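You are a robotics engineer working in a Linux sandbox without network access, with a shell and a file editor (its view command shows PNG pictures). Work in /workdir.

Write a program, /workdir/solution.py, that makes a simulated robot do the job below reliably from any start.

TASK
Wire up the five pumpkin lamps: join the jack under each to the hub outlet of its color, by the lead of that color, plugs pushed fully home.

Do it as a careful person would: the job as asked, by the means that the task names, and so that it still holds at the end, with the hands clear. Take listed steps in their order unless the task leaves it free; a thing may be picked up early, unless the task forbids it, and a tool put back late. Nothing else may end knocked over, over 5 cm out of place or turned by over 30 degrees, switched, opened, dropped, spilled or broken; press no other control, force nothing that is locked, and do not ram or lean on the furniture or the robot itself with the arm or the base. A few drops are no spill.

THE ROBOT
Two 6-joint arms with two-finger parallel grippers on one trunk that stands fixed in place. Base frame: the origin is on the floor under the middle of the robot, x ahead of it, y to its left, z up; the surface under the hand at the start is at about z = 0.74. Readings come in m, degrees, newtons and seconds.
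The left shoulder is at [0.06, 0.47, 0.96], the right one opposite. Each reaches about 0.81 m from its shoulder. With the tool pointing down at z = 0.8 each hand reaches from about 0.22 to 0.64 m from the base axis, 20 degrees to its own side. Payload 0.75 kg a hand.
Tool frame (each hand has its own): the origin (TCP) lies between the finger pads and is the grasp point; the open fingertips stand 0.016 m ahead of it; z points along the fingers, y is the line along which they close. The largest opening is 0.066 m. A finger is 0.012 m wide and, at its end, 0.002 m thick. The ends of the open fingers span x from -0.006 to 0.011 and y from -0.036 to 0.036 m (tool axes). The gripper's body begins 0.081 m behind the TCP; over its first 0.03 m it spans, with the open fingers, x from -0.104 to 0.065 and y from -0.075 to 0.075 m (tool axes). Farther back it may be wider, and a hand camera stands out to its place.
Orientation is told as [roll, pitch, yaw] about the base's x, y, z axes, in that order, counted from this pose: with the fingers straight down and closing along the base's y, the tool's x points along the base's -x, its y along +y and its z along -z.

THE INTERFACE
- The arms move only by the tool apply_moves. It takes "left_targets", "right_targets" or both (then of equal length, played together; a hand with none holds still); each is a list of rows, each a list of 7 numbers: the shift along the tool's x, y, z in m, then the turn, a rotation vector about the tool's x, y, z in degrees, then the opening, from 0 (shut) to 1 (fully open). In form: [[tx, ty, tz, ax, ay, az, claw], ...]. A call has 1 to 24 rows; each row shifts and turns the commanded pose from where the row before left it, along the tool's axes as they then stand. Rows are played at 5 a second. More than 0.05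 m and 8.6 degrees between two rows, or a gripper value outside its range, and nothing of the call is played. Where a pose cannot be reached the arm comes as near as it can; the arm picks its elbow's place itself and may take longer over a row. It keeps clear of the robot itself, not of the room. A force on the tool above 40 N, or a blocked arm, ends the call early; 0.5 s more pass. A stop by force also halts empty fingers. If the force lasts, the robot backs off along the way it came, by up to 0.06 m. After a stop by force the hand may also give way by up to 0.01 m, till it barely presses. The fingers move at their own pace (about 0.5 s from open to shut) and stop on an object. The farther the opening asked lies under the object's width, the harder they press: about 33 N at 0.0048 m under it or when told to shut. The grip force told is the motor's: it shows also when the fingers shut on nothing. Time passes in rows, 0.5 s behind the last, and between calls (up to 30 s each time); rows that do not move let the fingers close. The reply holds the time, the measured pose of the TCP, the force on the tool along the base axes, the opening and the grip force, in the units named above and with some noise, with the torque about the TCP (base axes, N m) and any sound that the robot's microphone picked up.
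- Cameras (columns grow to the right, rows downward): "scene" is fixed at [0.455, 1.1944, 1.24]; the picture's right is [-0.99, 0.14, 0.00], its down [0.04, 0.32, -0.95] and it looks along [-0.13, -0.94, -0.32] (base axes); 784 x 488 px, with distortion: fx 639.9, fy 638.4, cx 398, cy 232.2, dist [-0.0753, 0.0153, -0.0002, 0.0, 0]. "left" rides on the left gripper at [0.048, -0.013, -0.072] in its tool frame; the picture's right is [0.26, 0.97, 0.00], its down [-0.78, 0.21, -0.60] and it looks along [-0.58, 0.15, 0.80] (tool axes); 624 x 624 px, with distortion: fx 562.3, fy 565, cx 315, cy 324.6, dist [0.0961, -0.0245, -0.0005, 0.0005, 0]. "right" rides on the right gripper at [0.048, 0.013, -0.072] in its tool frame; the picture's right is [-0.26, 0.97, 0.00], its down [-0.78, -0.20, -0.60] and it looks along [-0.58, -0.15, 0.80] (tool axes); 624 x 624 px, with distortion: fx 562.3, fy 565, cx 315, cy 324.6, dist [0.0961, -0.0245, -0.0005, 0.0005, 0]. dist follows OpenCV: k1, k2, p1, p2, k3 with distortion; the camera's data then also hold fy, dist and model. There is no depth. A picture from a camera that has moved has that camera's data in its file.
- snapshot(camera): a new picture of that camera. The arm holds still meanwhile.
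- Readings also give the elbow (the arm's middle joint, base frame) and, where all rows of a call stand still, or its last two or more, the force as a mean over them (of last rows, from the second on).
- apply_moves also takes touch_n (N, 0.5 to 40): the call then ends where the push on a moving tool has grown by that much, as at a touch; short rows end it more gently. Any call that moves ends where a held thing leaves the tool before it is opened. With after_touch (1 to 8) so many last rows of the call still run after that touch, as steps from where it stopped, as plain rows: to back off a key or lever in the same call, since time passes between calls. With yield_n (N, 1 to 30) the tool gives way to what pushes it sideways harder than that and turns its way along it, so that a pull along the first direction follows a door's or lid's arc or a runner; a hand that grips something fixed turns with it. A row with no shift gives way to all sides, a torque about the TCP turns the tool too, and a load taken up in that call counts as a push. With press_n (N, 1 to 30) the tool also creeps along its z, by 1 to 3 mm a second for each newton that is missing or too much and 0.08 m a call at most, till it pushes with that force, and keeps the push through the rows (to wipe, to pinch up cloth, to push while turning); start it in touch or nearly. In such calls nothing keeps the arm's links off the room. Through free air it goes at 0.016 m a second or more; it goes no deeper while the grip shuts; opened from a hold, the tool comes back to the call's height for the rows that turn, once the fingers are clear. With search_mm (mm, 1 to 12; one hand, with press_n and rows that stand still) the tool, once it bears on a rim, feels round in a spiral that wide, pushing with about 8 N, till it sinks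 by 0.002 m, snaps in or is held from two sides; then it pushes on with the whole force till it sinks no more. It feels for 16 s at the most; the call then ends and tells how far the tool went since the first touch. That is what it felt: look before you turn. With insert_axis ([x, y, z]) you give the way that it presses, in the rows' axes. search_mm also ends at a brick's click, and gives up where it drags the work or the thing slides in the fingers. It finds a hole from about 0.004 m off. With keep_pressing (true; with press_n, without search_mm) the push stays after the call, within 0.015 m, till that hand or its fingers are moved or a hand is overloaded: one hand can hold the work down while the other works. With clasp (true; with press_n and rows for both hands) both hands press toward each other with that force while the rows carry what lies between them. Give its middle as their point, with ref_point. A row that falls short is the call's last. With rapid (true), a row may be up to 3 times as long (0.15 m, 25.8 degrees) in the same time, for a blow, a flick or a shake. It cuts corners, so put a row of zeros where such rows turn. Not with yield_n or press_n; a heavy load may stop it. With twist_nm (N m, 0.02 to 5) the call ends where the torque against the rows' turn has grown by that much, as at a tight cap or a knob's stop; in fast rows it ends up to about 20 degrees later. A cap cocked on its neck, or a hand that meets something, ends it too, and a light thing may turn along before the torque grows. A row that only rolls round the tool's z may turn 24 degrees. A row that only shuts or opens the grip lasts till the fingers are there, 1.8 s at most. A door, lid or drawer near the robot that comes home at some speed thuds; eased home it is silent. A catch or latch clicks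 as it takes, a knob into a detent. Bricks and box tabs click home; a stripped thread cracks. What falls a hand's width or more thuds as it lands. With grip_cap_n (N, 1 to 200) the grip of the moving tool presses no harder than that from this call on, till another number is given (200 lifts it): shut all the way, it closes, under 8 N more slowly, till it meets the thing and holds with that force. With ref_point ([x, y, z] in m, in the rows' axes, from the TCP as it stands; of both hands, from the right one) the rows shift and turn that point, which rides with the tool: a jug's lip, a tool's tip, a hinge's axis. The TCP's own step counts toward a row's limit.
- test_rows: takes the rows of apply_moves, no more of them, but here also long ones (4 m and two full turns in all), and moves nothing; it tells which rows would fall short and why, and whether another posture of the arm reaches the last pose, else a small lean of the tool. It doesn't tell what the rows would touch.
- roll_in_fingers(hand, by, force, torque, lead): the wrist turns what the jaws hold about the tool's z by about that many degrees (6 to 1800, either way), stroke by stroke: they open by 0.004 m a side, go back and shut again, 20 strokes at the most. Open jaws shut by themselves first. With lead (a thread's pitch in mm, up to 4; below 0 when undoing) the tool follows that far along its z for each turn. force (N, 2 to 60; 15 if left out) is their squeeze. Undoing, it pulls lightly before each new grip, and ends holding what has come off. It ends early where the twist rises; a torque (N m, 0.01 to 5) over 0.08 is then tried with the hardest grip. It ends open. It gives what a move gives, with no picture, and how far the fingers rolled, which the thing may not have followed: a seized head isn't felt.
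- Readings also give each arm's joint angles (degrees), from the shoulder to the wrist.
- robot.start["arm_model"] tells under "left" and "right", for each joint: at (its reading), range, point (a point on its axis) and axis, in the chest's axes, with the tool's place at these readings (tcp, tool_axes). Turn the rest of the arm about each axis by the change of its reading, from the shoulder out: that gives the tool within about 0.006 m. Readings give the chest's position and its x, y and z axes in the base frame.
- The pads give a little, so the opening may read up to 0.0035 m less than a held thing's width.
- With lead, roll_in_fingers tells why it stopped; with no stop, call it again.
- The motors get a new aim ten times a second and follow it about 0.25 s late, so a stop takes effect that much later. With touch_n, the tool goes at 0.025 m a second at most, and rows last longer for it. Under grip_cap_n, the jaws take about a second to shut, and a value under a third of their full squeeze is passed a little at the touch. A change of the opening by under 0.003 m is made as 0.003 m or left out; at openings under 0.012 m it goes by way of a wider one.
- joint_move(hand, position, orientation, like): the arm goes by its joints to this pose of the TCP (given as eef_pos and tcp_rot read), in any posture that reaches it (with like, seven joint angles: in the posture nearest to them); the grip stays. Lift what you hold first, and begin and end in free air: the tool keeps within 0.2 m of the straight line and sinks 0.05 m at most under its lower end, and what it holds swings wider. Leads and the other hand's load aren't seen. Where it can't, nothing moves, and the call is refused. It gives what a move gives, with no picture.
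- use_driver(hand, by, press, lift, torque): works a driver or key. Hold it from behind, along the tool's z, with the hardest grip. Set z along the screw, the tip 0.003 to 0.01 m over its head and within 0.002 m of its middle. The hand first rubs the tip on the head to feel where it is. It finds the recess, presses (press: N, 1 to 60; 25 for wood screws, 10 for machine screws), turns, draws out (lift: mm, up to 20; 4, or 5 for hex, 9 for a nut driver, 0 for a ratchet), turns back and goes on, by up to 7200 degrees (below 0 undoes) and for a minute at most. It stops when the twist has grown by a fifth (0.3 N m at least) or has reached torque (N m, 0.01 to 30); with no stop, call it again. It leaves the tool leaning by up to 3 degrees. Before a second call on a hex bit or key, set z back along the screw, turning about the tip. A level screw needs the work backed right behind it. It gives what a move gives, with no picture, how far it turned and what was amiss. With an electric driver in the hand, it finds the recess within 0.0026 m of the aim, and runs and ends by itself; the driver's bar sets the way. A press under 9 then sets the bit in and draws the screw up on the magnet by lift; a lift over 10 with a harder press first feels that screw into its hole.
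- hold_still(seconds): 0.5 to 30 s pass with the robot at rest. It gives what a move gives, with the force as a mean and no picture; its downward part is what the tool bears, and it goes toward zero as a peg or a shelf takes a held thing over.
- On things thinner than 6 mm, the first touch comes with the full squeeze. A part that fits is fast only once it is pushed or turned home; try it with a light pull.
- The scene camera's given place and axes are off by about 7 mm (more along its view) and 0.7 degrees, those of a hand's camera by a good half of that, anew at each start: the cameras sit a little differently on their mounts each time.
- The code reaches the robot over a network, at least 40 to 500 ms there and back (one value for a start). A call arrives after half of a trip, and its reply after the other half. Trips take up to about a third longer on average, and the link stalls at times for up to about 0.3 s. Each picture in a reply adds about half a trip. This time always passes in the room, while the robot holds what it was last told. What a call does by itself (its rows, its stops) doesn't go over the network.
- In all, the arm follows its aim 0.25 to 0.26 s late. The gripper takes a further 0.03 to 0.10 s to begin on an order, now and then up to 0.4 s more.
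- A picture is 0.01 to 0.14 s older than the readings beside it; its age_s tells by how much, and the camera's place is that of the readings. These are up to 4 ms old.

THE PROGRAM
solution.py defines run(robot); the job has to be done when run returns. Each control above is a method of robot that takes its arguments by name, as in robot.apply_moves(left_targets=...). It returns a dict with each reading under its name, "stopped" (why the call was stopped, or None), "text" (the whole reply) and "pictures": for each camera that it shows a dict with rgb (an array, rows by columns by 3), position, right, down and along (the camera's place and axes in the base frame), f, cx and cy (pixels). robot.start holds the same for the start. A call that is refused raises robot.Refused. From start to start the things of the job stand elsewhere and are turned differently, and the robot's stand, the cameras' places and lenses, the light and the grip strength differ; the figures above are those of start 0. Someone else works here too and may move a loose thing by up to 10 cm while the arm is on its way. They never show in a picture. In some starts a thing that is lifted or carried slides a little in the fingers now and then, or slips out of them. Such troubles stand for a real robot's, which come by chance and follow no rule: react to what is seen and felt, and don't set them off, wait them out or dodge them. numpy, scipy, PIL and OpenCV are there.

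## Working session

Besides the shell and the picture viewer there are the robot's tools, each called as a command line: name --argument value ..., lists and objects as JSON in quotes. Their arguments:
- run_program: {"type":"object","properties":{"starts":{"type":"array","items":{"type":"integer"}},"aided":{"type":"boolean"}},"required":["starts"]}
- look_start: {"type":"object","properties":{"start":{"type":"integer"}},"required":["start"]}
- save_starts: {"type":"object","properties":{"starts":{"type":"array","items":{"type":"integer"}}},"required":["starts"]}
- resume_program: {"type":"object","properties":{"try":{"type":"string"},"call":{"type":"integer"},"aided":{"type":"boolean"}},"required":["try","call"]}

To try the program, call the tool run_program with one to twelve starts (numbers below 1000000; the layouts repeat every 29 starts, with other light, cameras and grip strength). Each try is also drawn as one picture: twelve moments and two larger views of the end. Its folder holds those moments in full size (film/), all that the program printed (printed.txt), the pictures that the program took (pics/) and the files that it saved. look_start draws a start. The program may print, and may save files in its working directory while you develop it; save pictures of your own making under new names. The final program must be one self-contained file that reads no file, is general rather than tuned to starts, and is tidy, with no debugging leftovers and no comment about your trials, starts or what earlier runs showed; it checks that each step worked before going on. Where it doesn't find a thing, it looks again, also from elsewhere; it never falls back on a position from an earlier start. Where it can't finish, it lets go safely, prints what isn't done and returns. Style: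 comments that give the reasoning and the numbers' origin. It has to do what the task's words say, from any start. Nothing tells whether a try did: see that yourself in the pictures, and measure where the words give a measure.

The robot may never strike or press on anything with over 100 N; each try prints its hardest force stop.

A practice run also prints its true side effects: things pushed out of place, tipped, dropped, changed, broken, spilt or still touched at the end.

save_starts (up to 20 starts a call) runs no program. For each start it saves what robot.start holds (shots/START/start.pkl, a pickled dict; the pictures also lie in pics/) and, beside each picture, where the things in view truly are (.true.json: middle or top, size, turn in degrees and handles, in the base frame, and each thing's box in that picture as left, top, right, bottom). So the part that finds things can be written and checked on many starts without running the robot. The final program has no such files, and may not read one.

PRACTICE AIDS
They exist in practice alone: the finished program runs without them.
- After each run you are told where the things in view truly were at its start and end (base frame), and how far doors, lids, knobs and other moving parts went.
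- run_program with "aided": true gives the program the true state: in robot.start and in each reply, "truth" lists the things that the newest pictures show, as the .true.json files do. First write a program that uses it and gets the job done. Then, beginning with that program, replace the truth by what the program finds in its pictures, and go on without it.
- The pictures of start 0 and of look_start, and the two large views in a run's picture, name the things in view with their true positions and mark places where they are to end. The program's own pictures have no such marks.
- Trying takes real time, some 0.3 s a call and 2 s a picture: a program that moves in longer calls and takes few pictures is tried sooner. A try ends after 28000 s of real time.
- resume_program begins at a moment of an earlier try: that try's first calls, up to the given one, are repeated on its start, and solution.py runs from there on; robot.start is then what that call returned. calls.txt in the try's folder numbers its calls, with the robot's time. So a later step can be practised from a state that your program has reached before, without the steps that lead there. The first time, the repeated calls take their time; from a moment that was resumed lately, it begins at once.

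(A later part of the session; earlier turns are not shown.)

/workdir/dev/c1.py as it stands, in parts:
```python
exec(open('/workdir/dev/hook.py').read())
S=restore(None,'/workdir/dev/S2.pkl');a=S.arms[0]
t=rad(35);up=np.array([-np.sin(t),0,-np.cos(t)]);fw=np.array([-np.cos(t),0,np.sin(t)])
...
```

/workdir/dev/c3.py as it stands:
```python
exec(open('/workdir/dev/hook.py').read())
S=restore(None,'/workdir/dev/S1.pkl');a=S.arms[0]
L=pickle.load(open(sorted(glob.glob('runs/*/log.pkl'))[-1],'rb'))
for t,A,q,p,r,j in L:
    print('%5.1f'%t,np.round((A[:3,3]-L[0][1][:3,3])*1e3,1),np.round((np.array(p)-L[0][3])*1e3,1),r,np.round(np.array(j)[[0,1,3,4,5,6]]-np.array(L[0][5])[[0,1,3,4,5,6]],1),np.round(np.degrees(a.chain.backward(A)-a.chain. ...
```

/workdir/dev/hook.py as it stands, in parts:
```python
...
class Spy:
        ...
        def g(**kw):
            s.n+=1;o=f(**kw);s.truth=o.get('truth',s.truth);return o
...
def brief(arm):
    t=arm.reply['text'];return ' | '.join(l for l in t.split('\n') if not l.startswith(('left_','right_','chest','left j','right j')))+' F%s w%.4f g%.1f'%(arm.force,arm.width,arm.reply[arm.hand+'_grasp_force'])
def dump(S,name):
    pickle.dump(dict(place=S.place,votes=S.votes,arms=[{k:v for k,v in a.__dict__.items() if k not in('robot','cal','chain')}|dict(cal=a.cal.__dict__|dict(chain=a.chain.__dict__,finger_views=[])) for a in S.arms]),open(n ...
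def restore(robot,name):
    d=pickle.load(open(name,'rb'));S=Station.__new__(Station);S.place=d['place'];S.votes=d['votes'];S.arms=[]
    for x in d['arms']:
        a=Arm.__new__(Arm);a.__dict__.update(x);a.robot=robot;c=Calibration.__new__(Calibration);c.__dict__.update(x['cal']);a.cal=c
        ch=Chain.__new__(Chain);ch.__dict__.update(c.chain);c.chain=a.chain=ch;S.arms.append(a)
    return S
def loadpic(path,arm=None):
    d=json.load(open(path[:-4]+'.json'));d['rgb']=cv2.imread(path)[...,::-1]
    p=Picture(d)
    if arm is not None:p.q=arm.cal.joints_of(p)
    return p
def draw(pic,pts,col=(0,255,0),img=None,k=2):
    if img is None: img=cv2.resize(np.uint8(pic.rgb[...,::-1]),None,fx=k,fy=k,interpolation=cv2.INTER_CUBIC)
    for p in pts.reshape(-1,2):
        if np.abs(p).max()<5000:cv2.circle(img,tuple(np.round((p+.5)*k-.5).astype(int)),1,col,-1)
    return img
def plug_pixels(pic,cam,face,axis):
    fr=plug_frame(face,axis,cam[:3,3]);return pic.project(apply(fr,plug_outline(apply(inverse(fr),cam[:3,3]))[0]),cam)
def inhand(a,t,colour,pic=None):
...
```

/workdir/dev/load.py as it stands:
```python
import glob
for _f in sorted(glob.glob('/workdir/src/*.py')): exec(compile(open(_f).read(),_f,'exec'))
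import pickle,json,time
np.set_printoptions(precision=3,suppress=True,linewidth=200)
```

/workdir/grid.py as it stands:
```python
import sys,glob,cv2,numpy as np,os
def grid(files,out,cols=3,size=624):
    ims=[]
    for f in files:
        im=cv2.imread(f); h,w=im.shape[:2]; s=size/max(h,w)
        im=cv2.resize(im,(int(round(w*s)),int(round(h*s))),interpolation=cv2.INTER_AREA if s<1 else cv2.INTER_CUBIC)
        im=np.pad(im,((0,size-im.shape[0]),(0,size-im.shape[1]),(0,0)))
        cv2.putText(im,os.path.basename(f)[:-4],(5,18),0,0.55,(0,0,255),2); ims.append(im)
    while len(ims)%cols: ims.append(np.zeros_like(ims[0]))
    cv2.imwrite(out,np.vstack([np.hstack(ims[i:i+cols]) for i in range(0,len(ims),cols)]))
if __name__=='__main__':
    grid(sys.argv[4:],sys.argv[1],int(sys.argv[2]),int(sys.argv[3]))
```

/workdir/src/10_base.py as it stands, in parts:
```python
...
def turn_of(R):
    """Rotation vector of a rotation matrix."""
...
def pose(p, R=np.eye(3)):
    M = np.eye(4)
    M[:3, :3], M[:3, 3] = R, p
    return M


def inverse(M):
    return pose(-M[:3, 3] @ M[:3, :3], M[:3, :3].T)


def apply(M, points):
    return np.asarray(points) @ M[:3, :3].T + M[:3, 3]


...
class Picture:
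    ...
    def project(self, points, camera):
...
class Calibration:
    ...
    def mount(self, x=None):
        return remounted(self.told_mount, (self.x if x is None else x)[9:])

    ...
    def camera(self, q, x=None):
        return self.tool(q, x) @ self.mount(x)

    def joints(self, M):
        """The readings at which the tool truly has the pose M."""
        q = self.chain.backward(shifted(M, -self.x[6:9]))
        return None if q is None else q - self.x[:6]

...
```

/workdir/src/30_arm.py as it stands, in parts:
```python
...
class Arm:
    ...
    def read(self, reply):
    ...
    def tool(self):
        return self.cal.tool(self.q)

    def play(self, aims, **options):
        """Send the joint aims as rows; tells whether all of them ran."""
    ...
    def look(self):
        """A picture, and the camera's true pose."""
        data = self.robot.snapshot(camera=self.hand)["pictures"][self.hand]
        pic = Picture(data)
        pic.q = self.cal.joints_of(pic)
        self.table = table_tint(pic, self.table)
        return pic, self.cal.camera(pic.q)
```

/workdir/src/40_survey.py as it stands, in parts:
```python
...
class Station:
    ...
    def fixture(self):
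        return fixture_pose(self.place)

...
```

```bash
cd /workdir; python3 dev/c3.py
```

```text
 89.5 [0. 0. 0.] [0. 0. 0.] [2.0, -37.5, -2.9] [0. 0. 0. 0. 0. 0.] [0. 0. 0. 0. 0. 0.]
 90.2 [0. 0. 0.] [ 0.1 -0.1  0. ] [2.0, -37.5, -2.8] [ 0.   0.  -0.1  0.   0.   0. ] [0. 0. 0. 0. 0. 0.]
 91.0 [0. 0. 0.] [ 0.2 -0.1  0. ] [1.9, -37.5, -2.8] [ 0.   0.  -0.1  0.   0.   0. ] [0. 0. 0. 0. 0. 0.]
 91.8 [0.3 0.  0. ] [ 0.2 -0.2  0.1] [1.9, -37.5, -2.8] [ 0.   0.  -0.1  0.   0.   0. ] [-0.  0. -0.  0. -0. -0.]
 92.6 [0.6 0.  0. ] [ 0.3 -0.2  0. ] [1.9, -37.5, -2.8] [ 0.   0.  -0.1  0.   0.   0. ] [-0.1  0.  -0.1  0.  -0.  -0.1]
 93.4 [0.9 0.  0. ] [ 0.4 -0.2  0. ] [1.9, -37.5, -2.8] [ 0.   0.  -0.1  0.   0.   0. ] [-0.1  0.1 -0.1  0.  -0.  -0.1]
 94.2 [1.2 0.  0. ] [ 1.1 -0.3  0.6] [2.0, -37.5, -2.9] [ 0.   0.1 -0.3  0.2  0.1 -0.3] [-0.1  0.1 -0.2  0.  -0.  -0.2]
 95.0 [1.5 0.  0. ] [1.8 0.4 0.7] [2.0, -37.5, -2.8] [-0.2  0.1 -0.3  0.2  0.1 -0.3] [-0.2  0.1 -0.2  0.1 -0.  -0.2]
 95.9 [1.8 0.  0. ] [1.9 0.4 0.3] [2.0, -37.5, -2.8] [-0.2  0.1 -0.4  0.2  0.1 -0.3] [-0.2  0.1 -0.3  0.1 -0.  -0.3]
 96.7 [2.1 0.  0. ] [2.  0.4 0.2] [2.0, -37.5, -2.8] [-0.2  0.1 -0.4  0.2  0.1 -0.3] [-0.2  0.2 -0.3  0.1 -0.  -0.3]
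 97.5 [2.4 0.  0. ] [2.1 0.3 0.3] [2.0, -37.5, -2.7] [-0.2  0.1 -0.4  0.2  0.1 -0.3] [-0.3  0.2 -0.4  0.1 -0.  -0.3]
 98.3 [2.7 0.  0. ] [2.2 0.3 0.3] [2.0, -37.5, -2.7] [-0.2  0.2 -0.4  0.2  0.1 -0.3] [-0.3  0.2 -0.4  0.1 -0.  -0.4]
 99.1 [3. 0. 0.] [2.3 0.2 0.3] [2.0, -37.5, -2.7] [-0.2  0.2 -0.5  0.2  0.1 -0.3] [-0.3  0.2 -0.4  0.1 -0.  -0.4]
 99.9 [3.3 0.  0. ] [3.2 0.3 0.3] [2.0, -37.5, -2.8] [-0.3  0.2 -0.5  0.2  0.1 -0.5] [-0.3  0.3 -0.5  0.1 -0.1 -0.5]
100.7 [3.6 0.  0. ] [ 3.6  0.7 -0.5] [2.1, -37.4, -2.8] [-0.3  0.3 -0.6  0.2  0.1 -0.5] [-0.4  0.3 -0.5  0.1 -0.1 -0.5]
101.5 [3.9 0.  0. ] [ 3.7  0.6 -0.5] [2.1, -37.5, -2.8] [-0.3  0.3 -0.6  0.2  0.  -0.5] [-0.4  0.3 -0.6  0.2 -0.1 -0.6]
102.3 [4.2 0.  0. ] [ 3.8  0.5 -0.4] [2.1, -37.5, -2.8] [-0.4  0.4 -0.6  0.2  0.  -0.5] [-0.4  0.3 -0.6  0.2 -0.1 -0.6]
103.1 [4.5 0.  0. ] [ 4.5 -0.4 -0.6] [2.1, -37.5, -2.8] [-0.4  0.5 -0.9  0.2  0.  -0.6] [-0.5  0.4 -0.7  0.2 -0.1 -0.7]
103.9 [4.8 0.  0. ] [ 4.9 -0.2 -0.8] [2.0, -37.5, -2.8] [-0.4  0.6 -0.9  0.2  0.  -0.6] [-0.5  0.4 -0.7  0.2 -0.1 -0.7]
104.7 [5.1 0.  0. ] [ 5.8  0.  -0.8] [2.1, -37.5, -2.8] [-0.5  0.6 -1.   0.2  0.  -0.7] [-0.5  0.4 -0.8  0.2 -0.1 -0.7]
105.5 [5.4 0.  0. ] [ 6.   0.  -0.7] [2.1, -37.5, -2.8] [-0.5  0.6 -1.   0.2  0.  -0.8] [-0.6  0.4 -0.8  0.2 -0.1 -0.8]
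106.3 [5.7 0.  0. ] [ 6.7  0.3 -0.4] [2.1, -37.5, -2.8] [-0.6  0.6 -1.1  0.3  0.  -0.9] [-0.6  0.5 -0.8  0.2 -0.1 -0.8]
107.1 [6. 0. 0.] [ 7.   0.3 -0.3] [2.1, -37.5, -2.8] [-0.7  0.6 -1.1  0.3  0.  -0.9] [-0.6  0.5 -0.9  0.2 -0.1 -0.9]
107.9 [6.3 0.  0. ] [ 7.1  0.2 -0.3] [2.1, -37.5, -2.8] [-0.7  0.6 -1.1  0.3  0.  -0.9] [-0.7  0.5 -0.9  0.3 -0.1 -0.9]
108.7 [6.6 0.  0. ] [ 7.2  0.2 -0.3] [2.1, -37.5, -2.8] [-0.7  0.6 -1.1  0.3  0.  -0.9] [-0.7  0.5 -1.   0.3 -0.1 -1. ]
109.5 [6.9 0.  0. ] [ 7.7  0.4 -1. ] [2.1, -37.5, -2.8] [-0.8  0.7 -1.2  0.3 -0.1 -1. ] [-0.7  0.6 -1.   0.3 -0.1 -1. ]
110.3 [7.2 0.  0. ] [ 8.2  0.  -0.8] [2.0, -37.5, -2.8] [-0.8  0.8 -1.3  0.3 -0.1 -1.1] [-0.8  0.6 -1.1  0.3 -0.1 -1. ]
111.1 [7.5 0.  0. ] [ 8.3 -0.2 -0.8] [2.0, -37.5, -2.8] [-0.8  0.8 -1.3  0.3 -0.1 -1.1] [-0.8  0.6 -1.1  0.3 -0.1 -1.1]
111.9 [7.8 0.  0. ] [ 8.4 -0.2 -0.8] [2.0, -37.5, -2.8] [-0.8  0.8 -1.3  0.3 -0.1 -1.1] [-0.8  0.6 -1.2  0.3 -0.1 -1.1]
112.7 [8.1 0.  0. ] [ 8.5 -0.2 -0.8] [2.0, -37.5, -2.8] [-0.8  0.8 -1.4  0.3 -0.1 -1.1] [-0.8  0.7 -1.2  0.3 -0.1 -1.2]
113.5 [8.4 0.  0. ] [ 8.6 -0.3 -0.8] [2.0, -37.5, -2.8] [-0.8  0.8 -1.4  0.3 -0.1 -1.1] [-0.9  0.7 -1.2  0.3 -0.1 -1.2]
114.3 [8.7 0.  0. ] [ 8.6 -0.3 -0.8] [2.0, -37.5, -2.8] [-0.8  0.8 -1.4  0.3 -0.1 -1.1] [-0.9  0.7 -1.3  0.4 -0.1 -1.3]
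115.1 [9. 0. 0.] [ 9.9  0.3 -0.7] [1.9, -37.5, -2.6] [-1.   0.8 -1.4  0.3 -0.2 -1.2] [-0.9  0.7 -1.3  0.4 -0.1 -1.3]
115.9 [9.3 0.  0. ] [10.   0.2 -0.7] [1.9, -37.5, -2.6] [-1.   0.9 -1.4  0.3 -0.3 -1.2] [-1.   0.8 -1.4  0.4 -0.1 -1.3]
116.7 [9.6 0.  0. ] [10.1  0.2 -0.7] [1.9, -37.5, -2.6] [-1.   0.9 -1.4  0.3 -0.3 -1.2] [-1.   0.8 -1.4  0.4 -0.1 -1.4]
117.5 [9.9 0.  0. ] [10.4  0.4 -0.7] [1.9, -37.5, -2.7] [-1.   0.9 -1.5  0.3 -0.3 -1.3] [-1.   0.8 -1.5  0.4 -0.1 -1.4]
118.3 [10.2  0.   0. ] [10.4  0.4 -0.8] [1.9, -37.5, -2.7] [-1.1  0.9 -1.5  0.3 -0.3 -1.3] [-1.1  0.8 -1.5  0.4 -0.1 -1.5]
119.1 [10.5  0.   0. ] [10.8  0.6 -0.9] [2.0, -37.5, -2.7] [-1.1  0.9 -1.5  0.3 -0.3 -1.3] [-1.1  0.9 -1.6  0.4 -0.2 -1.5]
119.9 [10.8  0.   0. ] [10.8  0.6 -0.9] [2.0, -37.5, -2.7] [-1.1  0.9 -1.5  0.3 -0.3 -1.3] [-1.1  0.9 -1.6  0.5 -0.2 -1.6]
120.7 [11.1  0.   0. ] [10.9  0.6 -0.9] [2.0, -37.5, -2.7] [-1.1  0.9 -1.5  0.3 -0.3 -1.3] [-1.2  0.9 -1.7  0.5 -0.2 -1.6]
121.5 [11.4  0.   0. ] [11.2  0.8 -0.9] [2.0, -37.5, -2.7] [-1.2  0.9 -1.5  0.4 -0.3 -1.4] [-1.2  0.9 -1.7  0.5 -0.2 -1.7]
122.3 [11.7  0.   0. ] [11.3  0.8 -1. ] [2.0, -37.5, -2.7] [-1.2  0.9 -1.5  0.4 -0.3 -1.4] [-1.2  1.  -1.8  0.5 -0.2 -1.7]
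123.1 [12.  0.  0.] [11.3  0.8 -1. ] [2.0, -37.5, -2.8] [-1.2  0.9 -1.5  0.4 -0.3 -1.5] [-1.3  1.  -1.8  0.5 -0.2 -1.7]
123.9 [13.5  0.   0. ] [12.8  0.8 -1.1] [2.0, -37.5, -2.8] [-1.3  1.1 -1.8  0.5 -0.3 -1.7] [-1.4  1.1 -2.   0.6 -0.2 -2. ]
124.7 [15.  0.  0.] [13.5  1.1 -1.1] [2.1, -37.5, -2.8] [-1.4  1.1 -1.8  0.5 -0.3 -1.8] [-1.6  1.2 -2.3  0.6 -0.2 -2.2]
125.5 [16.5  0.   0. ] [15.3  0.  -1.4] [2.0, -37.5, -2.8] [-1.5  1.4 -2.3  0.6 -0.3 -2.1] [-1.7  1.4 -2.5  0.7 -0.2 -2.4]
126.2 [18.  0.  0.] [16.8  0.  -1.6] [2.1, -37.5, -2.8] [-1.7  1.6 -2.6  0.7 -0.3 -2.3] [-1.9  1.5 -2.7  0.8 -0.2 -2.6]
127.0 [19.5  0.   0. ] [18.4 -0.7 -1.8] [2.0, -37.5, -2.9] [-1.8  1.8 -3.   0.8 -0.3 -2.6] [-2.   1.6 -3.   0.8 -0.2 -2.9]
127.8 [21.  0.  0.] [20.1  0.5 -1.9] [2.1, -37.4, -2.9] [-2.1  1.9 -3.1  0.8 -0.3 -2.8] [-2.2  1.8 -3.2  0.9 -0.3 -3.1]
128.6 [22.5  0.   0. ] [21.8  0.5 -1.4] [2.1, -37.5, -2.9] [-2.2  1.9 -3.3  0.9 -0.3 -3.1] [-2.3  1.9 -3.5  1.  -0.3 -3.3]
129.4 [24.  0.  0.] [23.3  0.8 -1.9] [2.2, -37.4, -2.9] [-2.4  2.1 -3.5  0.9 -0.3 -3.3] [-2.5  2.  -3.7  1.1 -0.3 -3.5]
130.2 [25.5  0.   0. ] [24.  0. -2.] [2.1, -37.4, -2.9] [-2.4  2.3 -3.7  1.  -0.3 -3.4] [-2.6  2.2 -4.   1.1 -0.3 -3.8]
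131.0 [27.  0.  0.] [26.3  1.  -1.5] [2.1, -37.5, -2.8] [-2.7  2.3 -3.9  1.1 -0.3 -3.7] [-2.8  2.3 -4.2  1.2 -0.3 -4. ]
131.8 [28.5  0.   0. ] [27.1  0.1 -1.6] [2.1, -37.5, -2.8] [-2.7  2.5 -4.2  1.1 -0.3 -3.8] [-2.9  2.4 -4.5  1.3 -0.3 -4.2]
132.6 [30.  0.  0.] [28.9  0.5 -1.7] [2.1, -37.5, -2.8] [-2.9  2.6 -4.5  1.2 -0.3 -4. ] [-3.1  2.6 -4.7  1.4 -0.3 -4.4]
133.5 [31.5  0.   0. ] [30.8  0.7 -2. ] [2.1, -37.5, -2.8] [-3.1  2.8 -4.7  1.3 -0.4 -4.3] [-3.2  2.7 -5.   1.4 -0.3 -4.7]
134.3 [33.  0.  0.] [32.3  0.9 -2.3] [2.2, -37.4, -2.9] [-3.3  2.9 -5.   1.3 -0.4 -4.6] [-3.4  2.9 -5.2  1.5 -0.3 -4.9]
135.1 [34.5  0.   0. ] [33.8 -0.6 -1.8] [2.0, -37.4, -2.9] [-3.4  3.2 -5.5  1.5 -0.4 -4.9] [-3.5  3.  -5.5  1.6 -0.3 -5.1]
135.9 [34.5  0.   0. ] [33.9 -0.7 -1.7] [2.0, -37.4, -2.9] [-3.4  3.2 -5.5  1.5 -0.4 -4.9] [-3.5  3.  -5.4  1.4 -0.4 -4.9]
136.7 [34.5  0.   0. ] [34.  -0.7 -1.7] [2.0, -37.4, -2.9] [-3.4  3.2 -5.5  1.5 -0.4 -5. ] [-3.5  3.  -5.4  1.2 -0.4 -4.8]
137.4 [34.5  0.   0. ] [34.2 -0.8 -1.6] [2.0, -37.5, -2.9] [-3.4  3.2 -5.6  1.5 -0.5 -5. ] [-3.4  3.  -5.3  1.  -0.4 -4.6]
138.2 [34.5  0.   0. ] [34.2 -0.8 -1.7] [2.0, -37.5, -2.9] [-3.4  3.2 -5.6  1.5 -0.5 -5. ] [-3.4  3.  -5.2  0.8 -0.5 -4.4]
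139.1 [34.5  0.   0. ] [36.2 -1.2 -0.4] [1.9, -38.1, -3.0] [-3.4  3.2 -5.5  0.7 -0.7 -4.5] [-3.4  3.  -5.1  0.7 -0.5 -4.2]
139.8 [34.5  0.   0. ] [36.2 -1.2 -0.5] [2.0, -38.1, -3.0] [-3.4  3.2 -5.5  0.7 -0.7 -4.5] [-3.3  3.  -5.1  0.5 -0.6 -4.1]
140.6 [34.5  0.   0. ] [36.1 -1.1 -0.7] [2.0, -38.1, -3.0] [-3.4  3.2 -5.5  0.7 -0.7 -4.5] [-3.3  2.9 -5.   0.3 -0.6 -3.9]
141.4 [34.5  0.   0. ] [36.1 -1.  -0.8] [2.0, -38.1, -3.0] [-3.4  3.2 -5.5  0.7 -0.7 -4.5] [-3.3  2.9 -4.9  0.1 -0.6 -3.7]
142.2 [34.5  0.   0. ] [37.7 -0.7  0.3] [1.8, -38.7, -2.5] [-3.4  3.2 -5.5 -0.1 -0.7 -3.5] [-3.2  2.9 -4.9 -0.1 -0.7 -3.5]
143.0 [34.5  0.   0. ] [37.8 -0.6  0.3] [1.9, -38.8, -2.5] [-3.4  3.3 -5.5 -0.2 -0.7 -3.5] [-3.2  2.9 -4.8 -0.3 -0.7 -3.3]
143.8 [34.5  0.   0. ] [37.8 -0.6  0.3] [1.8, -38.8, -2.5] [-3.4  3.3 -5.5 -0.2 -0.6 -3.5] [-3.2  2.9 -4.7 -0.5 -0.7 -3.2]
144.6 [34.5  0.   0. ] [37.8 -0.6  0.2] [1.9, -38.8, -2.5] [-3.4  3.3 -5.5 -0.2 -0.6 -3.5] [-3.1  2.9 -4.7 -0.7 -0.8 -3. ]
145.4 [34.5  0.   0. ] [37.8 -0.5  0.1] [1.9, -38.8, -2.5] [-3.4  3.3 -5.5 -0.2 -0.6 -3.4] [-3.1  2.9 -4.6 -0.9 -0.8 -2.8]
146.2 [34.5  0.   0. ] [38.  -0.2 -0.5] [1.8, -39.0, -2.5] [-3.4  3.3 -5.3 -0.6 -0.8 -3.1] [-3.1  2.9 -4.5 -1.1 -0.8 -2.6]
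147.0 [34.5  0.   0. ] [38.  -0.2 -0.7] [1.8, -39.0, -2.5] [-3.4  3.3 -5.2 -0.6 -0.8 -3.1] [-3.   2.9 -4.5 -1.3 -0.9 -2.4]
147.8 [34.5  0.   0. ] [38.4  0.  -0.5] [1.8, -39.1, -2.4] [-3.4  3.3 -5.2 -0.8 -0.9 -2.9] [-3.   2.9 -4.4 -1.5 -0.9 -2.2]
148.6 [34.5  0.   0. ] [38.4  0.  -0.6] [1.9, -39.1, -2.4] [-3.4  3.3 -5.2 -0.8 -0.9 -2.8] [-3.   2.9 -4.3 -1.7 -0.9 -2.1]
149.4 [34.5  0.   0. ] [40.   0.6  0.1] [1.7, -39.8, -2.1] [-3.4  3.3 -5.  -1.8 -1.  -1.8] [-2.9  2.9 -4.3 -1.8 -1.  -1.9]
150.2 [34.5  0.   0. ] [40.1  0.6  0.1] [1.7, -39.8, -2.1] [-3.4  3.3 -5.  -1.9 -1.  -1.7] [-2.9  2.9 -4.2 -2.  -1.  -1.7]
151.0 [34.5  0.   0. ] [40.   0.6 -0.1] [1.7, -39.8, -2.1] [-3.4  3.3 -5.  -1.9 -1.  -1.7] [-2.9  2.9 -4.1 -2.2 -1.  -1.5]
151.8 [34.5  0.   0. ] [39.9  0.6 -0.2] [1.7, -39.8, -2.1] [-3.4  3.3 -5.  -1.9 -1.  -1.7] [-2.8  2.9 -4.1 -2.4 -1.1 -1.3]
152.6 [34.5  0.   0. ] [40.5  0.8  0.2] [2.0, -40.0, -2.4] [-3.4  3.3 -5.  -2.2 -1.  -1.7] [-2.8  2.9 -4.  -2.6 -1.1 -1.2]
153.4 [34.5  0.   0. ] [40.3  1.2 -1.2] [1.9, -40.1, -2.5] [-3.4  3.3 -4.7 -2.5 -1.3 -1.5] [-2.8  2.9 -3.9 -2.8 -1.1 -1. ]
154.2 [34.5  0.   0. ] [40.2  1.3 -1.3] [1.9, -40.1, -2.5] [-3.4  3.3 -4.7 -2.5 -1.3 -1.5] [-2.7  2.9 -3.9 -3.  -1.2 -0.8]
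155.0 [34.5  0.   0. ] [40.1  1.3 -1.5] [2.0, -40.1, -2.5] [-3.4  3.3 -4.6 -2.5 -1.3 -1.5] [-2.7  2.8 -3.8 -3.2 -1.2 -0.6]
155.8 [34.5  0.   0. ] [40.   0.8 -0.9] [1.8, -40.7, -2.2] [-3.2  3.3 -4.4 -3.4 -1.4 -0.3] [-2.7  2.8 -3.7 -3.4 -1.2 -0.4]
156.6 [34.5  0.   0. ] [39.9  0.9 -1. ] [1.8, -40.8, -2.2] [-3.2  3.3 -4.4 -3.4 -1.4 -0.3] [-2.7  2.8 -3.7 -3.6 -1.2 -0.2]
157.4 [34.5  0.   0. ] [39.9  0.9 -1.1] [1.8, -40.8, -2.2] [-3.2  3.4 -4.4 -3.4 -1.3 -0.3] [-2.6  2.8 -3.6 -3.8 -1.3 -0.1]
158.2 [34.5  0.   0. ] [39.8  0.9 -1.2] [1.8, -40.7, -2.3] [-3.1  3.4 -4.4 -3.4 -1.3 -0.3] [-2.6  2.8 -3.5 -4.  -1.3  0.1]
159.0 [34.5  0.   0. ] [39.9  0.7 -1.2] [1.9, -40.8, -2.3] [-3.1  3.4 -4.4 -3.5 -1.4 -0.3] [-2.6  2.8 -3.5 -4.2 -1.3  0.3]
```

```bash
cd /workdir; cat > solution.py <<'E'
exec(open('/workdir/dev/hook.py').read())
def run(robot):
    robot=Spy(robot);S=restore(robot,'/workdir/dev/S2.pkl');a=S.arms[0];r=S.arms[1]
    t=rad(35);P=inhand(a,t,'purple')
    J=S.fixture@pose(SLOTS[2])
    def at(d,z=0,y=0):return J@pose([d-PIN_L,y,z])@inverse(P)
    def rep(s):
        E=inverse(J)@a.tool@P;print(s,'tip',np.round(apply(E,[PIN_L,0,0])*1e3,1),np.round(np.degrees(turn_of(E[:3,:3])),1),np.round(np.degrees(a.aim-a.q),2),brief(a))
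    a.go(at(-0.06,0.05),at(-0.03,0.005));rep('near')
    P=inhand(a,t,'purple')
    for n,band,L in ((5,[1,2.2,1.5,2,1.2,1.5],0.015),(10,[1,2.2,1.5,2,1.2,1.5],0.015),(3,[1,2.2,1.5,2,1.2,1.5],0.015),(5,[0]*6,0.015),(6,[0]*6,0.03)):
        goal=a.cal.joints(at(-0.006));d=goal-a.cal.joints(at(-0.006-L));print(np.degrees(d))
        run=np.sign(d)*np.maximum(np.abs(d),rad(band));aim=goal.copy()
        for i in range(7):
            a.play([aim-run]*3+[aim-run*(1-k/n) for k in range(1,n+1)]);rep((n,i))
            if i<4:aim=aim+(goal-a.q)
E
```

```text
(no output)
```

resume_program --try "008_start1" --call 87

```text
start 1: the program ran to its end; ended at 187 s after 38 calls; force stops 0; side effects: lp plug purple a is still touched; picture: runs/013_start1/film.png
truly, at the start (base frame, m): orange lead middle [0.301, -0.183, 0.742]; orange lead plug middle [0.275, -0.325, 0.746], turned 176.0 degrees; orange lead plug middle [0.317, -0.327, 0.746], turned 174.0 degrees; green lead middle [0.506, 0.347, 0.742]; green lead plug middle [0.442, 0.217, 0.746], turned -5.0 degrees; green lead plug middle [0.482, 0.204, 0.746], turned 156.0 degrees; white lead middle [0.461, -0.303, 0.742]; white lead plug middle [0.466, -0.159, 0.746], turned 11.0 degrees; white lead plug middle [0.507, -0.166, 0.746], turned 164.0 degrees; purple lead middle [0.338, 0.033, 0.742]; purple lead plug middle [0.345, -0.111, 0.746], turned -172.0 degrees; purple lead plug middle [0.386, -0.103, 0.746], turned -173.0 degrees; yellow lead middle [0.39, 0.261, 0.742]; yellow lead plug middle [0.377, 0.405, 0.746], turned 173.0 degrees; yellow lead plug middle [0.419, 0.403, 0.746], turned 173.0 degrees; battery hub switch middle [0.523, -0.046, 0.802], slid to 0.012 (shut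 0.0, open 0.012)
truly, at the end (base frame, m): orange lead middle [0.306, -0.182, 0.742]; orange lead plug middle [0.275, -0.325, 0.746], turned 171.0 degrees; orange lead plug middle [0.317, -0.325, 0.746], turned 165.0 degrees; green lead middle [0.506, 0.347, 0.742]; green lead plug middle [0.442, 0.217, 0.746], turned -5.0 degrees; green lead plug middle [0.482, 0.204, 0.746], turned 156.0 degrees; white lead middle [0.461, -0.303, 0.742]; white lead plug middle [0.466, -0.159, 0.746], turned 11.0 degrees; purple lead middle [0.312, 0.035, 0.747]; purple lead plug middle [0.463, 0.05, 0.77], turned -84.0 degrees; purple lead plug middle [0.384, -0.094, 0.746], turned -159.0 degrees; yellow lead middle [0.39, 0.261, 0.742]; yellow lead plug middle [0.377, 0.405, 0.746], turned 173.0 degrees; yellow lead plug middle [0.419, 0.403, 0.746], turned 173.0 degrees; battery hub switch middle [0.523, -0.046, 0.802], slid to 0.012 (shut 0.0, open 0.012)
truly, parts that move: battery hub switch slides from 0 (shut) to 12 (open) mm: 12 at the start, 12 to 12 on the way, 12 at the end
33.2
(3, 2) tip [-7.1 -0.4 -0.2] [-0.1 -0.1  0.1] [ 0.04  0.12 -0.02 -0.04 -0.11  0.36] time: 147.1 F[-4.4  4.7  2.4] w0.0110 g32.4
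(3, 3) tip [-6.3  1.1  0.9] [-0.   0.1  0.1] [ 0.11  0.4  -0.34 -0.16 -0.06  0.4 ] time: 148.9 F[-4.3  5.3  0.8] w0.0110 g32.6
(3, 4) tip [-5.1 -0.5 -0.1] [-0.1  0.   0.1] [ 0.17  0.26 -0.07 -0.27 -0.08  0.44] time: 150.8 F[-4.6  5.4  1.5] w0.0110 g32.9
(3, 5) tip [-4.8 -0.4 -0.2] [-0.1  0.   0.2] [ 0.18  0.19  0.05 -0.3  -0.17  0.42] time: 152.6 F[-4.4  6.4  1.3] w0.0110 g33.2
(3, 6) tip [-4.8 -1.5 -0.6] [0.  0.1 0. ] [ 0.15 -0.02  0.44 -0.56 -0.35  0.92] time: 154.6 F[-2.2  2.3  1.9] w0.0110 g32.8
[-1.413  1.394 -2.866  1.179  0.266 -2.717]
(5, 0) tip [-6.1  2.7 -4.1] [ 0.7  0.5 -0.1] [ 0.17 -0.36  0.04 -0.37 -0.22  0.76] time: 156.8 F[-2.4  3.4 -0.5] w0.0110 g33.2
(5, 1) tip [-5.6 -1.1  3.4] [-0.1 -0.  -0.2] [ 0.2  -0.02  0.13 -0.71 -0.28  1.32] time: 158.9 F[-2.5  4.9 -0.2] w0.0110 g32.6
(5, 2) tip [-4.8  0.1  2.2] [-0.4 -0.2  0.2] [ 0.32  0.27 -0.06 -0.55 -0.01  0.95] time: 161.2 F[-4.1  5.5  1.3] w0.0110 g33.3
(5, 3) tip [-6.4 -2.5 -0.1] [ 0.1 -0.3 -0. ] [ 0.03 -0.1   0.52 -0.26 -0.39  0.67] time: 163.4 F[-4.5  5.8  2.4] w0.0110 g33.0
(5, 4) tip [-7.   3.  -2.6] [ 0.4  0.3 -0. ] [ 0.14 -0.05 -0.04 -0.25 -0.27  0.76] time: 165.6 F[-2.5  3.8  0.1] w0.0110 g32.7
(5, 5) tip [-7.2  2.4 -2. ] [ 0.4  0.3 -0. ] [ 0.08 -0.05  0.09 -0.35 -0.4   0.85] time: 167.8 F[-2.2  3.7  0.1] w0.0110 g32.7
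(5, 6) tip [-6.   3.1 -0.9] [0.3 0.2 0. ] [ 0.21  0.1  -0.01 -0.26 -0.31  0.84] time: 169.9 F[-3.4  4.8  0.9] w0.0110 g32.8
[-2.872  2.686 -5.526  2.257  0.409 -5.363]
(6, 0) tip [-6.   0.8  2.1] [ 0.1 -0.  -0.3] [ 0.08  0.41 -0.38 -0.02  0.11  0.42] time: 172.3 F[-4.7  5.8  1.7] w0.0110 g32.9
(6, 1) tip [-6.2  2.6 -0.7] [ 0.2 -0.1  0.2] [ 0.13  0.57 -0.92  0.45  0.17 -0.08] time: 174.8 F[-2.8  4.4  2.4] w0.0110 g33.5
(6, 2) tip [-4.4 -1.4  0.2] [ 0.   0.1 -0.3] [ 0.25  0.33 -0.33  0.04  0.12  0.73] time: 177.2 F[-4.7  5.4  2.4] w0.0110 g33.2
(6, 3) tip [-6.1 -0.9  0.8] [-0.2  0.   0.3] [ 0.18  0.26 -0.   -0.16 -0.15  0.55] time: 179.6 F[-3.6  5.4  2. ] w0.0110 g33.0
(6, 4) tip [-6.8  0.7 -0.5] [ 0.1  0.2 -0.2] [ 0.21  0.4  -0.3  -0.32 -0.01  0.86] time: 182.0 F[-4.8  4.8  2.1] w0.0110 g32.8
(6, 5) tip [-5.5  0.7  0.4] [ 0.1  0.2 -0.2] [ 0.33  0.39 -0.06 -0.49 -0.09  1.2 ] time: 184.4 F[-3.8  6.2  1.1] w0.0110 g32.9
(6, 6) tip [-5.2  0.2 -0.2] [ 0.2  0.2 -0.2] [ 0.31  0.17  0.25 -0.54 -0.27  1.26] time: 186.8 F[-4.   5.   1.3] w0.0110 g32.9
```

```bash
cd /workdir; cut -c1-110 runs/013_start1/printed.txt | head -24
```

```text
inhand [-3.091 -0.233 -0.648] [0.774 0.631] 0.7
near tip [-29.2  -0.7   8.6] [-0.6 -0.   0.3] [-0.11  0.13 -0.24  0.05 -0.56  0.1 ] time: 103.3 F[-2.1  4.7  1
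inhand [-1.92   0.113 -1.6  ] [-0.381  0.385] 0.54
[-1.413  1.394 -2.866  1.179  0.266 -2.717]
(5, 0) tip [-8.2 -0.8  1.7] [ 0.4 -0.  -0.2] [-0.3   0.19  0.   -0.08 -0.52  0.24] time: 105.7 F[-3.5  5.   2.
(5, 1) tip [-5.8  0.4 -0.2] [-0.2  0.1  0.2] [-0.21  0.24 -0.08 -0.22 -0.37  0.15] time: 107.9 F[-3.7  5.7  1.
(5, 2) tip [-6.7  1.   0.9] [ 0.  -0.2 -0.1] [-0.27  0.54 -0.63  0.26 -0.22 -0.29] time: 110.1 F[-2.8  5.5  1.
(5, 3) tip [-5.7 -1.9 -1.4] [0.2 0.1 0. ] [-0.37 -0.01  0.24 -0.08 -0.7   0.12] time: 112.3 F[-3.7  5.9  0.9] 
(5, 4) tip [-4.8  2.3  0.9] [-0.2  0.2  0.1] [-0.03  0.36 -0.22 -0.34 -0.32  0.39] time: 114.5 F[-3.2  5.2  1.
(5, 5) tip [-5.8  1.2  1.4] [-0.2  0.3 -0.1] [-0.15  0.41 -0.13 -0.59 -0.44  0.63] time: 116.9 F[-4.   4.7  2.
(5, 6) tip [-6.   0.7  0.8] [ 0.1  0.1 -0. ] [-0.32  0.14  0.17 -0.27 -0.82  0.43] time: 119.1 F[-3.9  5.2  1.
[-1.413  1.394 -2.866  1.179  0.266 -2.717]
(10, 0) tip [-8.  -0.3  2.1] [0.1 0.1 0.1] [-0.21  0.32 -0.11 -0.27 -0.43  0.14] time: 122.3 F[-4.5  5.7  1.3]
(10, 1) tip [-5.6  0.3  0.5] [-0.1 -0.  -0.2] [-0.11  0.49 -0.34 -0.23 -0.15  0.32] time: 125.5 F[-4.3  5.2  0
(10, 2) tip [-5.9  0.2 -0.3] [ 0.  -0.3  0.1] [-0.21  0.4  -0.4   0.32 -0.19 -0.32] time: 128.7 F[-4.1  5.5  1
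(10, 3) tip [-5.2  0.8  0.3] [ 0.   0.3 -0.3] [ 0.04  0.56 -0.5  -0.16  0.01  0.51] time: 131.9 F[-3.9  4.9  1
(10, 4) tip [-5.9 -0.9 -1.3] [ 0.2 -0.1  0. ] [-0.09  0.17 -0.06 -0.02 -0.27  0.41] time: 135.1 F[-3.1  6.1  1
(10, 5) tip [-5.  -0.3 -0.8] [ 0.1 -0.2  0.1] [ 0.02  0.26 -0.17  0.13 -0.15  0.29] time: 138.3 F[-4.2  5.8  1
(10, 6) tip [-5.1  0.6 -1.7] [ 0.  -0.1 -0.1] [ 0.12  0.36 -0.55  0.17  0.25  0.3 ] time: 141.6 F[-4.1  4.6  1
[-1.413  1.394 -2.866  1.179  0.266 -2.717]
(3, 0) tip [-5.3  1.2  0.8] [ 0.3 -0.1 -0.1] [ 0.07  0.1  -0.09  0.17 -0.12  0.18] time: 143.5 F[-4.7  5.4  1.
(3, 1) tip [-5.3 -0.3  0.4] [ 0.   0.2 -0.2] [ 0.2   0.09  0.14 -0.28 -0.15  0.88] time: 145.3 F[-3.9  5.7  0.
(3, 2) tip [-7.1 -0.4 -0.2] [-0.1 -0.1  0.1] [ 0.04  0.12 -0.02 -0.04 -0.11  0.36] time: 147.1 F[-4.4  4.7  2.
(3, 3) tip [-6.3  1.1  0.9] [-0.   0.1  0.1] [ 0.11  0.4  -0.34 -0.16 -0.06  0.4 ] time: 148.9 F[-4.3  5.3  0.
```

```bash
cd /workdir; cat > solution.py <<'E'
exec(open('/workdir/dev/hook.py').read())
def run(robot):
    robot=Spy(robot);S=restore(robot,'/workdir/dev/S2.pkl');a=S.arms[0];r=S.arms[1]
    t=rad(35);P=inhand(a,t,'purple')
    J=S.fixture@pose(SLOTS[2])
    def at(d,z=0,y=0):return J@pose([d-PIN_L,y,z])@inverse(P)
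    def tip():return apply(inverse(J)@a.tool@P,[PIN_L,0,0])
    def rep(s):
        E=inverse(J)@a.tool@P;print(s,'tip',np.round(tip()*1e3,1),np.round(np.degrees(turn_of(E[:3,:3])),1),brief(a))
    a.go(at(-0.06,0.05),at(-0.03,0.005));rep('near')
    band=[1,2.2,1.5,2,1.2,1.5];L=0.015;n=8
    goal=a.cal.joints(at(-0.003));d=goal-a.cal.joints(at(-0.003-L))
    run=np.sign(d)*np.maximum(np.abs(d),rad(band));aim=goal+a.aim-a.q
    for i in range(8):
        a.play([aim-run]*3+[aim-run*(1-k/n) for k in range(1,n+1)]);rep((n,i))
        if np.linalg.norm(tip()[1:])<0.0006:break
        aim=aim+(goal-a.q)*(1 if i==0 else 0.6)
    a.look()
    dump(S,'/workdir/dev/S3.pkl');print('calls',robot.n)
    for k in range(12):
        a.play([a.aim+d*0.002/L]);rep(k)
        if k in(3,7):a.look()
    a.look()
    dump(S,'/workdir/dev/S4.pkl');print('calls',robot.n)
E
```

```text
(no output)
```

resume_program --try "008_start1" --call 87

```text
start 1: the program ran to its end; ended at 128 s after 23 calls; force stops 0; side effects: lp plug purple a is still touched; picture: runs/014_start1/film.png
truly, at the start (base frame, m): orange lead middle [0.301, -0.183, 0.742]; orange lead plug middle [0.275, -0.325, 0.746], turned 176.0 degrees; orange lead plug middle [0.317, -0.327, 0.746], turned 174.0 degrees; green lead middle [0.506, 0.347, 0.742]; green lead plug middle [0.442, 0.217, 0.746], turned -5.0 degrees; green lead plug middle [0.482, 0.204, 0.746], turned 156.0 degrees; white lead middle [0.461, -0.303, 0.742]; white lead plug middle [0.466, -0.159, 0.746], turned 11.0 degrees; white lead plug middle [0.507, -0.166, 0.746], turned 164.0 degrees; purple lead middle [0.338, 0.033, 0.742]; purple lead plug middle [0.345, -0.111, 0.746], turned -172.0 degrees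; purple lead plug middle [0.386, -0.103, 0.746], turned -173.0 degrees; yellow lead middle [0.39, 0.261, 0.742]; yellow lead plug middle [0.377, 0.405, 0.746], turned 173.0 degrees; yellow lead plug middle [0.419, 0.403, 0.746], turned 173.0 degrees; battery hub switch middle [0.523, -0.046, 0.802], slid to 0.012 (shut 0.0, open 0.012)
truly, at the end (base frame, m): orange lead middle [0.306, -0.182, 0.742]; orange lead plug middle [0.275, -0.325, 0.746], turned 171.0 degrees; orange lead plug middle [0.317, -0.325, 0.746], turned 165.0 degrees; green lead middle [0.506, 0.347, 0.742]; green lead plug middle [0.442, 0.217, 0.746], turned -5.0 degrees; green lead plug middle [0.482, 0.204, 0.746], turned 156.0 degrees; white lead middle [0.461, -0.303, 0.742]; white lead plug middle [0.466, -0.159, 0.746], turned 11.0 degrees; purple lead middle [0.335, 0.051, 0.743]; purple lead plug middle [0.471, 0.05, 0.76], turned -170.0 degrees; purple lead plug middle [0.384, -0.096, 0.746], turned -180.0 degrees; yellow lead middle [0.39, 0.261, 0.742]; yellow lead plug middle [0.377, 0.405, 0.746], turned 173.0 degrees; yellow lead plug middle [0.419, 0.403, 0.746], turned 173.0 degrees; battery hub switch middle [0.523, -0.046, 0.802], slid to 0.012 (shut 0.0, open 0.012)
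truly, parts that move: battery hub switch slides from 0 (shut) to 12 (open) mm: 12 at the start, 12 to 12 on the way, 12 at the end
inhand [-3.256 -0.265 -0.551] [0.942 0.612] 0.68
near tip [-29.4  -0.7   8.9] [-0.6 -0.1 -0. ] time: 103.4 F[-2.1  4.6  1.1] w0.0110 g32.9
(8, 0) tip [-3.5 -2.7 -0.2] [-0.4  0.1  0.2] time: 106.2 F[-3.9  4.3  2.3] w0.0110 g33.2
(8, 1) tip [-2.6  0.6  0.4] [-0.1 -0.3  0.1] time: 109.0 F[-4.6  5.   2.1] w0.0110 g33.1
(8, 2) tip [-3.4  0.9 -0.4] [-0.1 -0.1 -0. ] time: 111.8 F[-4.2  5.3  1.3] w0.0110 g33.6
(8, 3) tip [-2.8 -0.5 -1. ] [ 0.1  0.2 -0.4] time: 114.6 F[-3.3  5.2  0.9] w0.0110 g32.3
(8, 4) tip [-2.2  0.4  0.1] [ 0.   0.1 -0.1] time: 117.4 F[-4.7  5.8  0.8] w0.0110 g33.3
calls 8
0 tip [-1.7  0.3 -0.2] [ 0.1  0.2 -0. ] time: 118.4 F[-5.5  6.1  2.1] w0.0110 g32.8
1 tip [-1.5 -0.  -0.2] [0.3 0.3 0.1] time: 119.2 F[-8.6  8.3  3.9] w0.0110 g32.9
2 tip [-1.3 -0.3 -0.5] [0.3 0.4 0.1] time: 120.0 F[-10.1   9.9   4.4] w0.0110 g33.4
3 tip [-1.  -0.8 -2. ] [0.4 0.6 0.1] time: 120.8 F[-11.8  11.6   5. ] w0.0110 g32.8
4 tip [-0.7 -1.  -4.3] [0.6 0.8 0.1] time: 121.8 F[-12.2  11.9   5.2] w0.0110 g33.2
5 tip [-0.7 -0.9 -4.4] [0.7 0.9 0.1] time: 122.5 F[-13.3  12.2   4.8] w0.0110 g33.1
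6 tip [ 0.7 -1.1 -4.8] [0.8 1.1 0. ] time: 123.3 F[-13.8  13.9   5.2] w0.0110 g32.2
7 tip [ 1.1 -1.1 -6.5] [1.  1.3 0. ] time: 124.1 F[-15.8  13.8   5.9] w0.0110 g33.1
8 tip [ 1.3 -1.1 -7. ] [ 1.1  1.4 -0. ] time: 125.1 F[-16.9  14.6   6.3] w0.0110 g33.1
9 tip [ 2.1 -1.  -9.1] [ 1.1  1.5 -0.1] time: 125.9 F[-17.4  15.2   4.7] w0.0112 g32.6
10 tip [  2.5  -0.8 -10.6] [ 1.2  1.8 -0. ] time: 126.7 F[-19.1  15.6   5.4] w0.0110 g32.9
11 tip [  2.6  -0.8 -10.7] [1.3 1.8 0. ] time: 127.6 F[-21.2  17.9   6.3] w0.0110 g32.9
calls 23
```

```bash
cd /workdir; python3 grid.py viz/g.png 4 480 $(ls runs/014_start1/pics/*.png | tail -4)
```

```text
(no output)
```

View /workdir/viz/g.png

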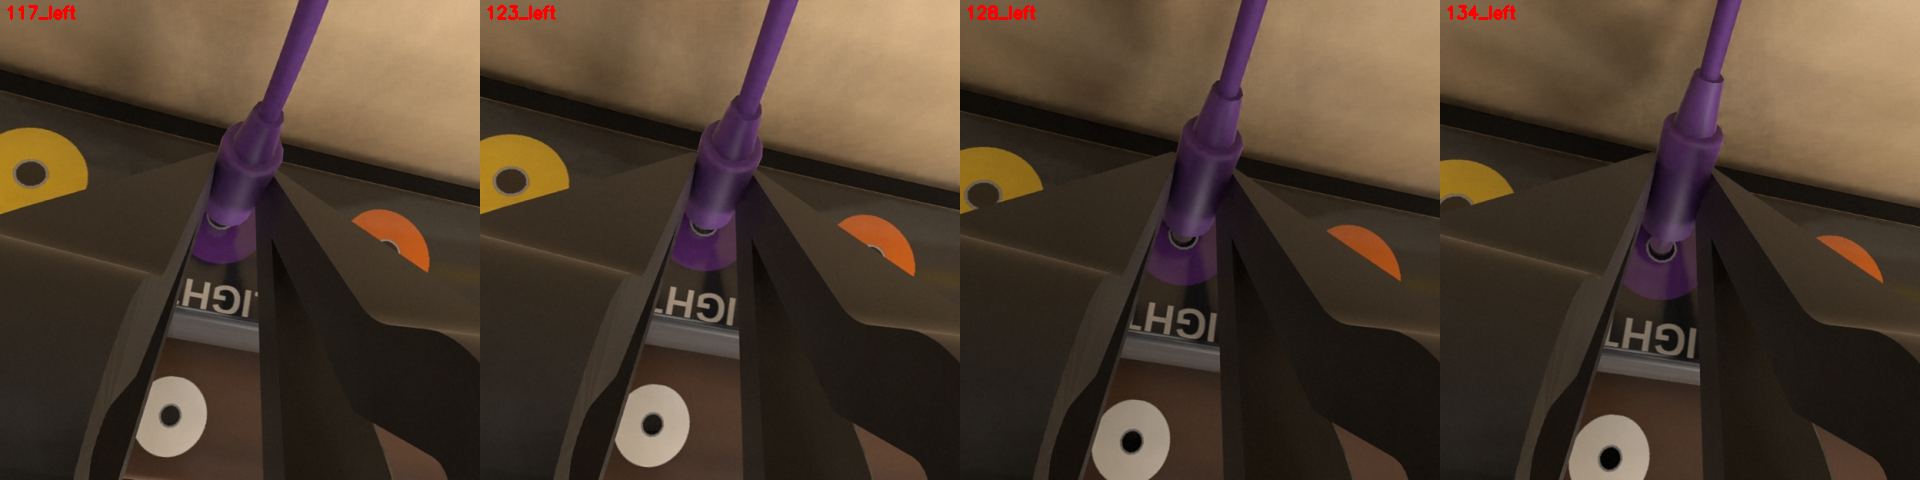

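```bash
cd /workdir; cat > dev/c4.py <<'E'
exec(open('/workdir/dev/hook.py').read())
import sys
S=restore(None,'/workdir/dev/S2.pkl');a=S.arms[0]
fs=sorted(glob.glob('runs/014_start1/pics/*left.png'))[-5:]
P=inhand(a,rad(35),'purple',loadpic(fs[0]))
ims=[]
for f in fs[1:]:
    pic=loadpic(f,a);cam=a.cal.camera(pic.q)
    pic.rgb=255*(pic.rgb/255)**0.6
    im=draw(pic,plug_pixels(pic,a.cal.mount(),P[:3,3],P[:3,0]),k=3)
    draw(pic,pic.project(apply(S.fixture,SLOTS[:,None]+RING),cam),(0,0,255),im,3)
    draw(pic,pic.project(apply(S.fixture,SLOTS[:,None]+RING[::2]*0.00275/RING_R),cam),(0,255,255),im,3)
    draw(pic,pic.project(apply(P,[PIN_L,0,0]+RING[::2]*0.00275/RING_R),a.cal.mount()),(255,255,0),im,3)
    ims.append(im[250:1250,0:1700])
cv2.imwrite('viz/g.png',np.vstack([ims[0],ims[3]]))
E
python3 dev/c4.py
```

```text
inhand [-2.876 -0.205 -0.783] [0.631 0.56 ] 0.66
```

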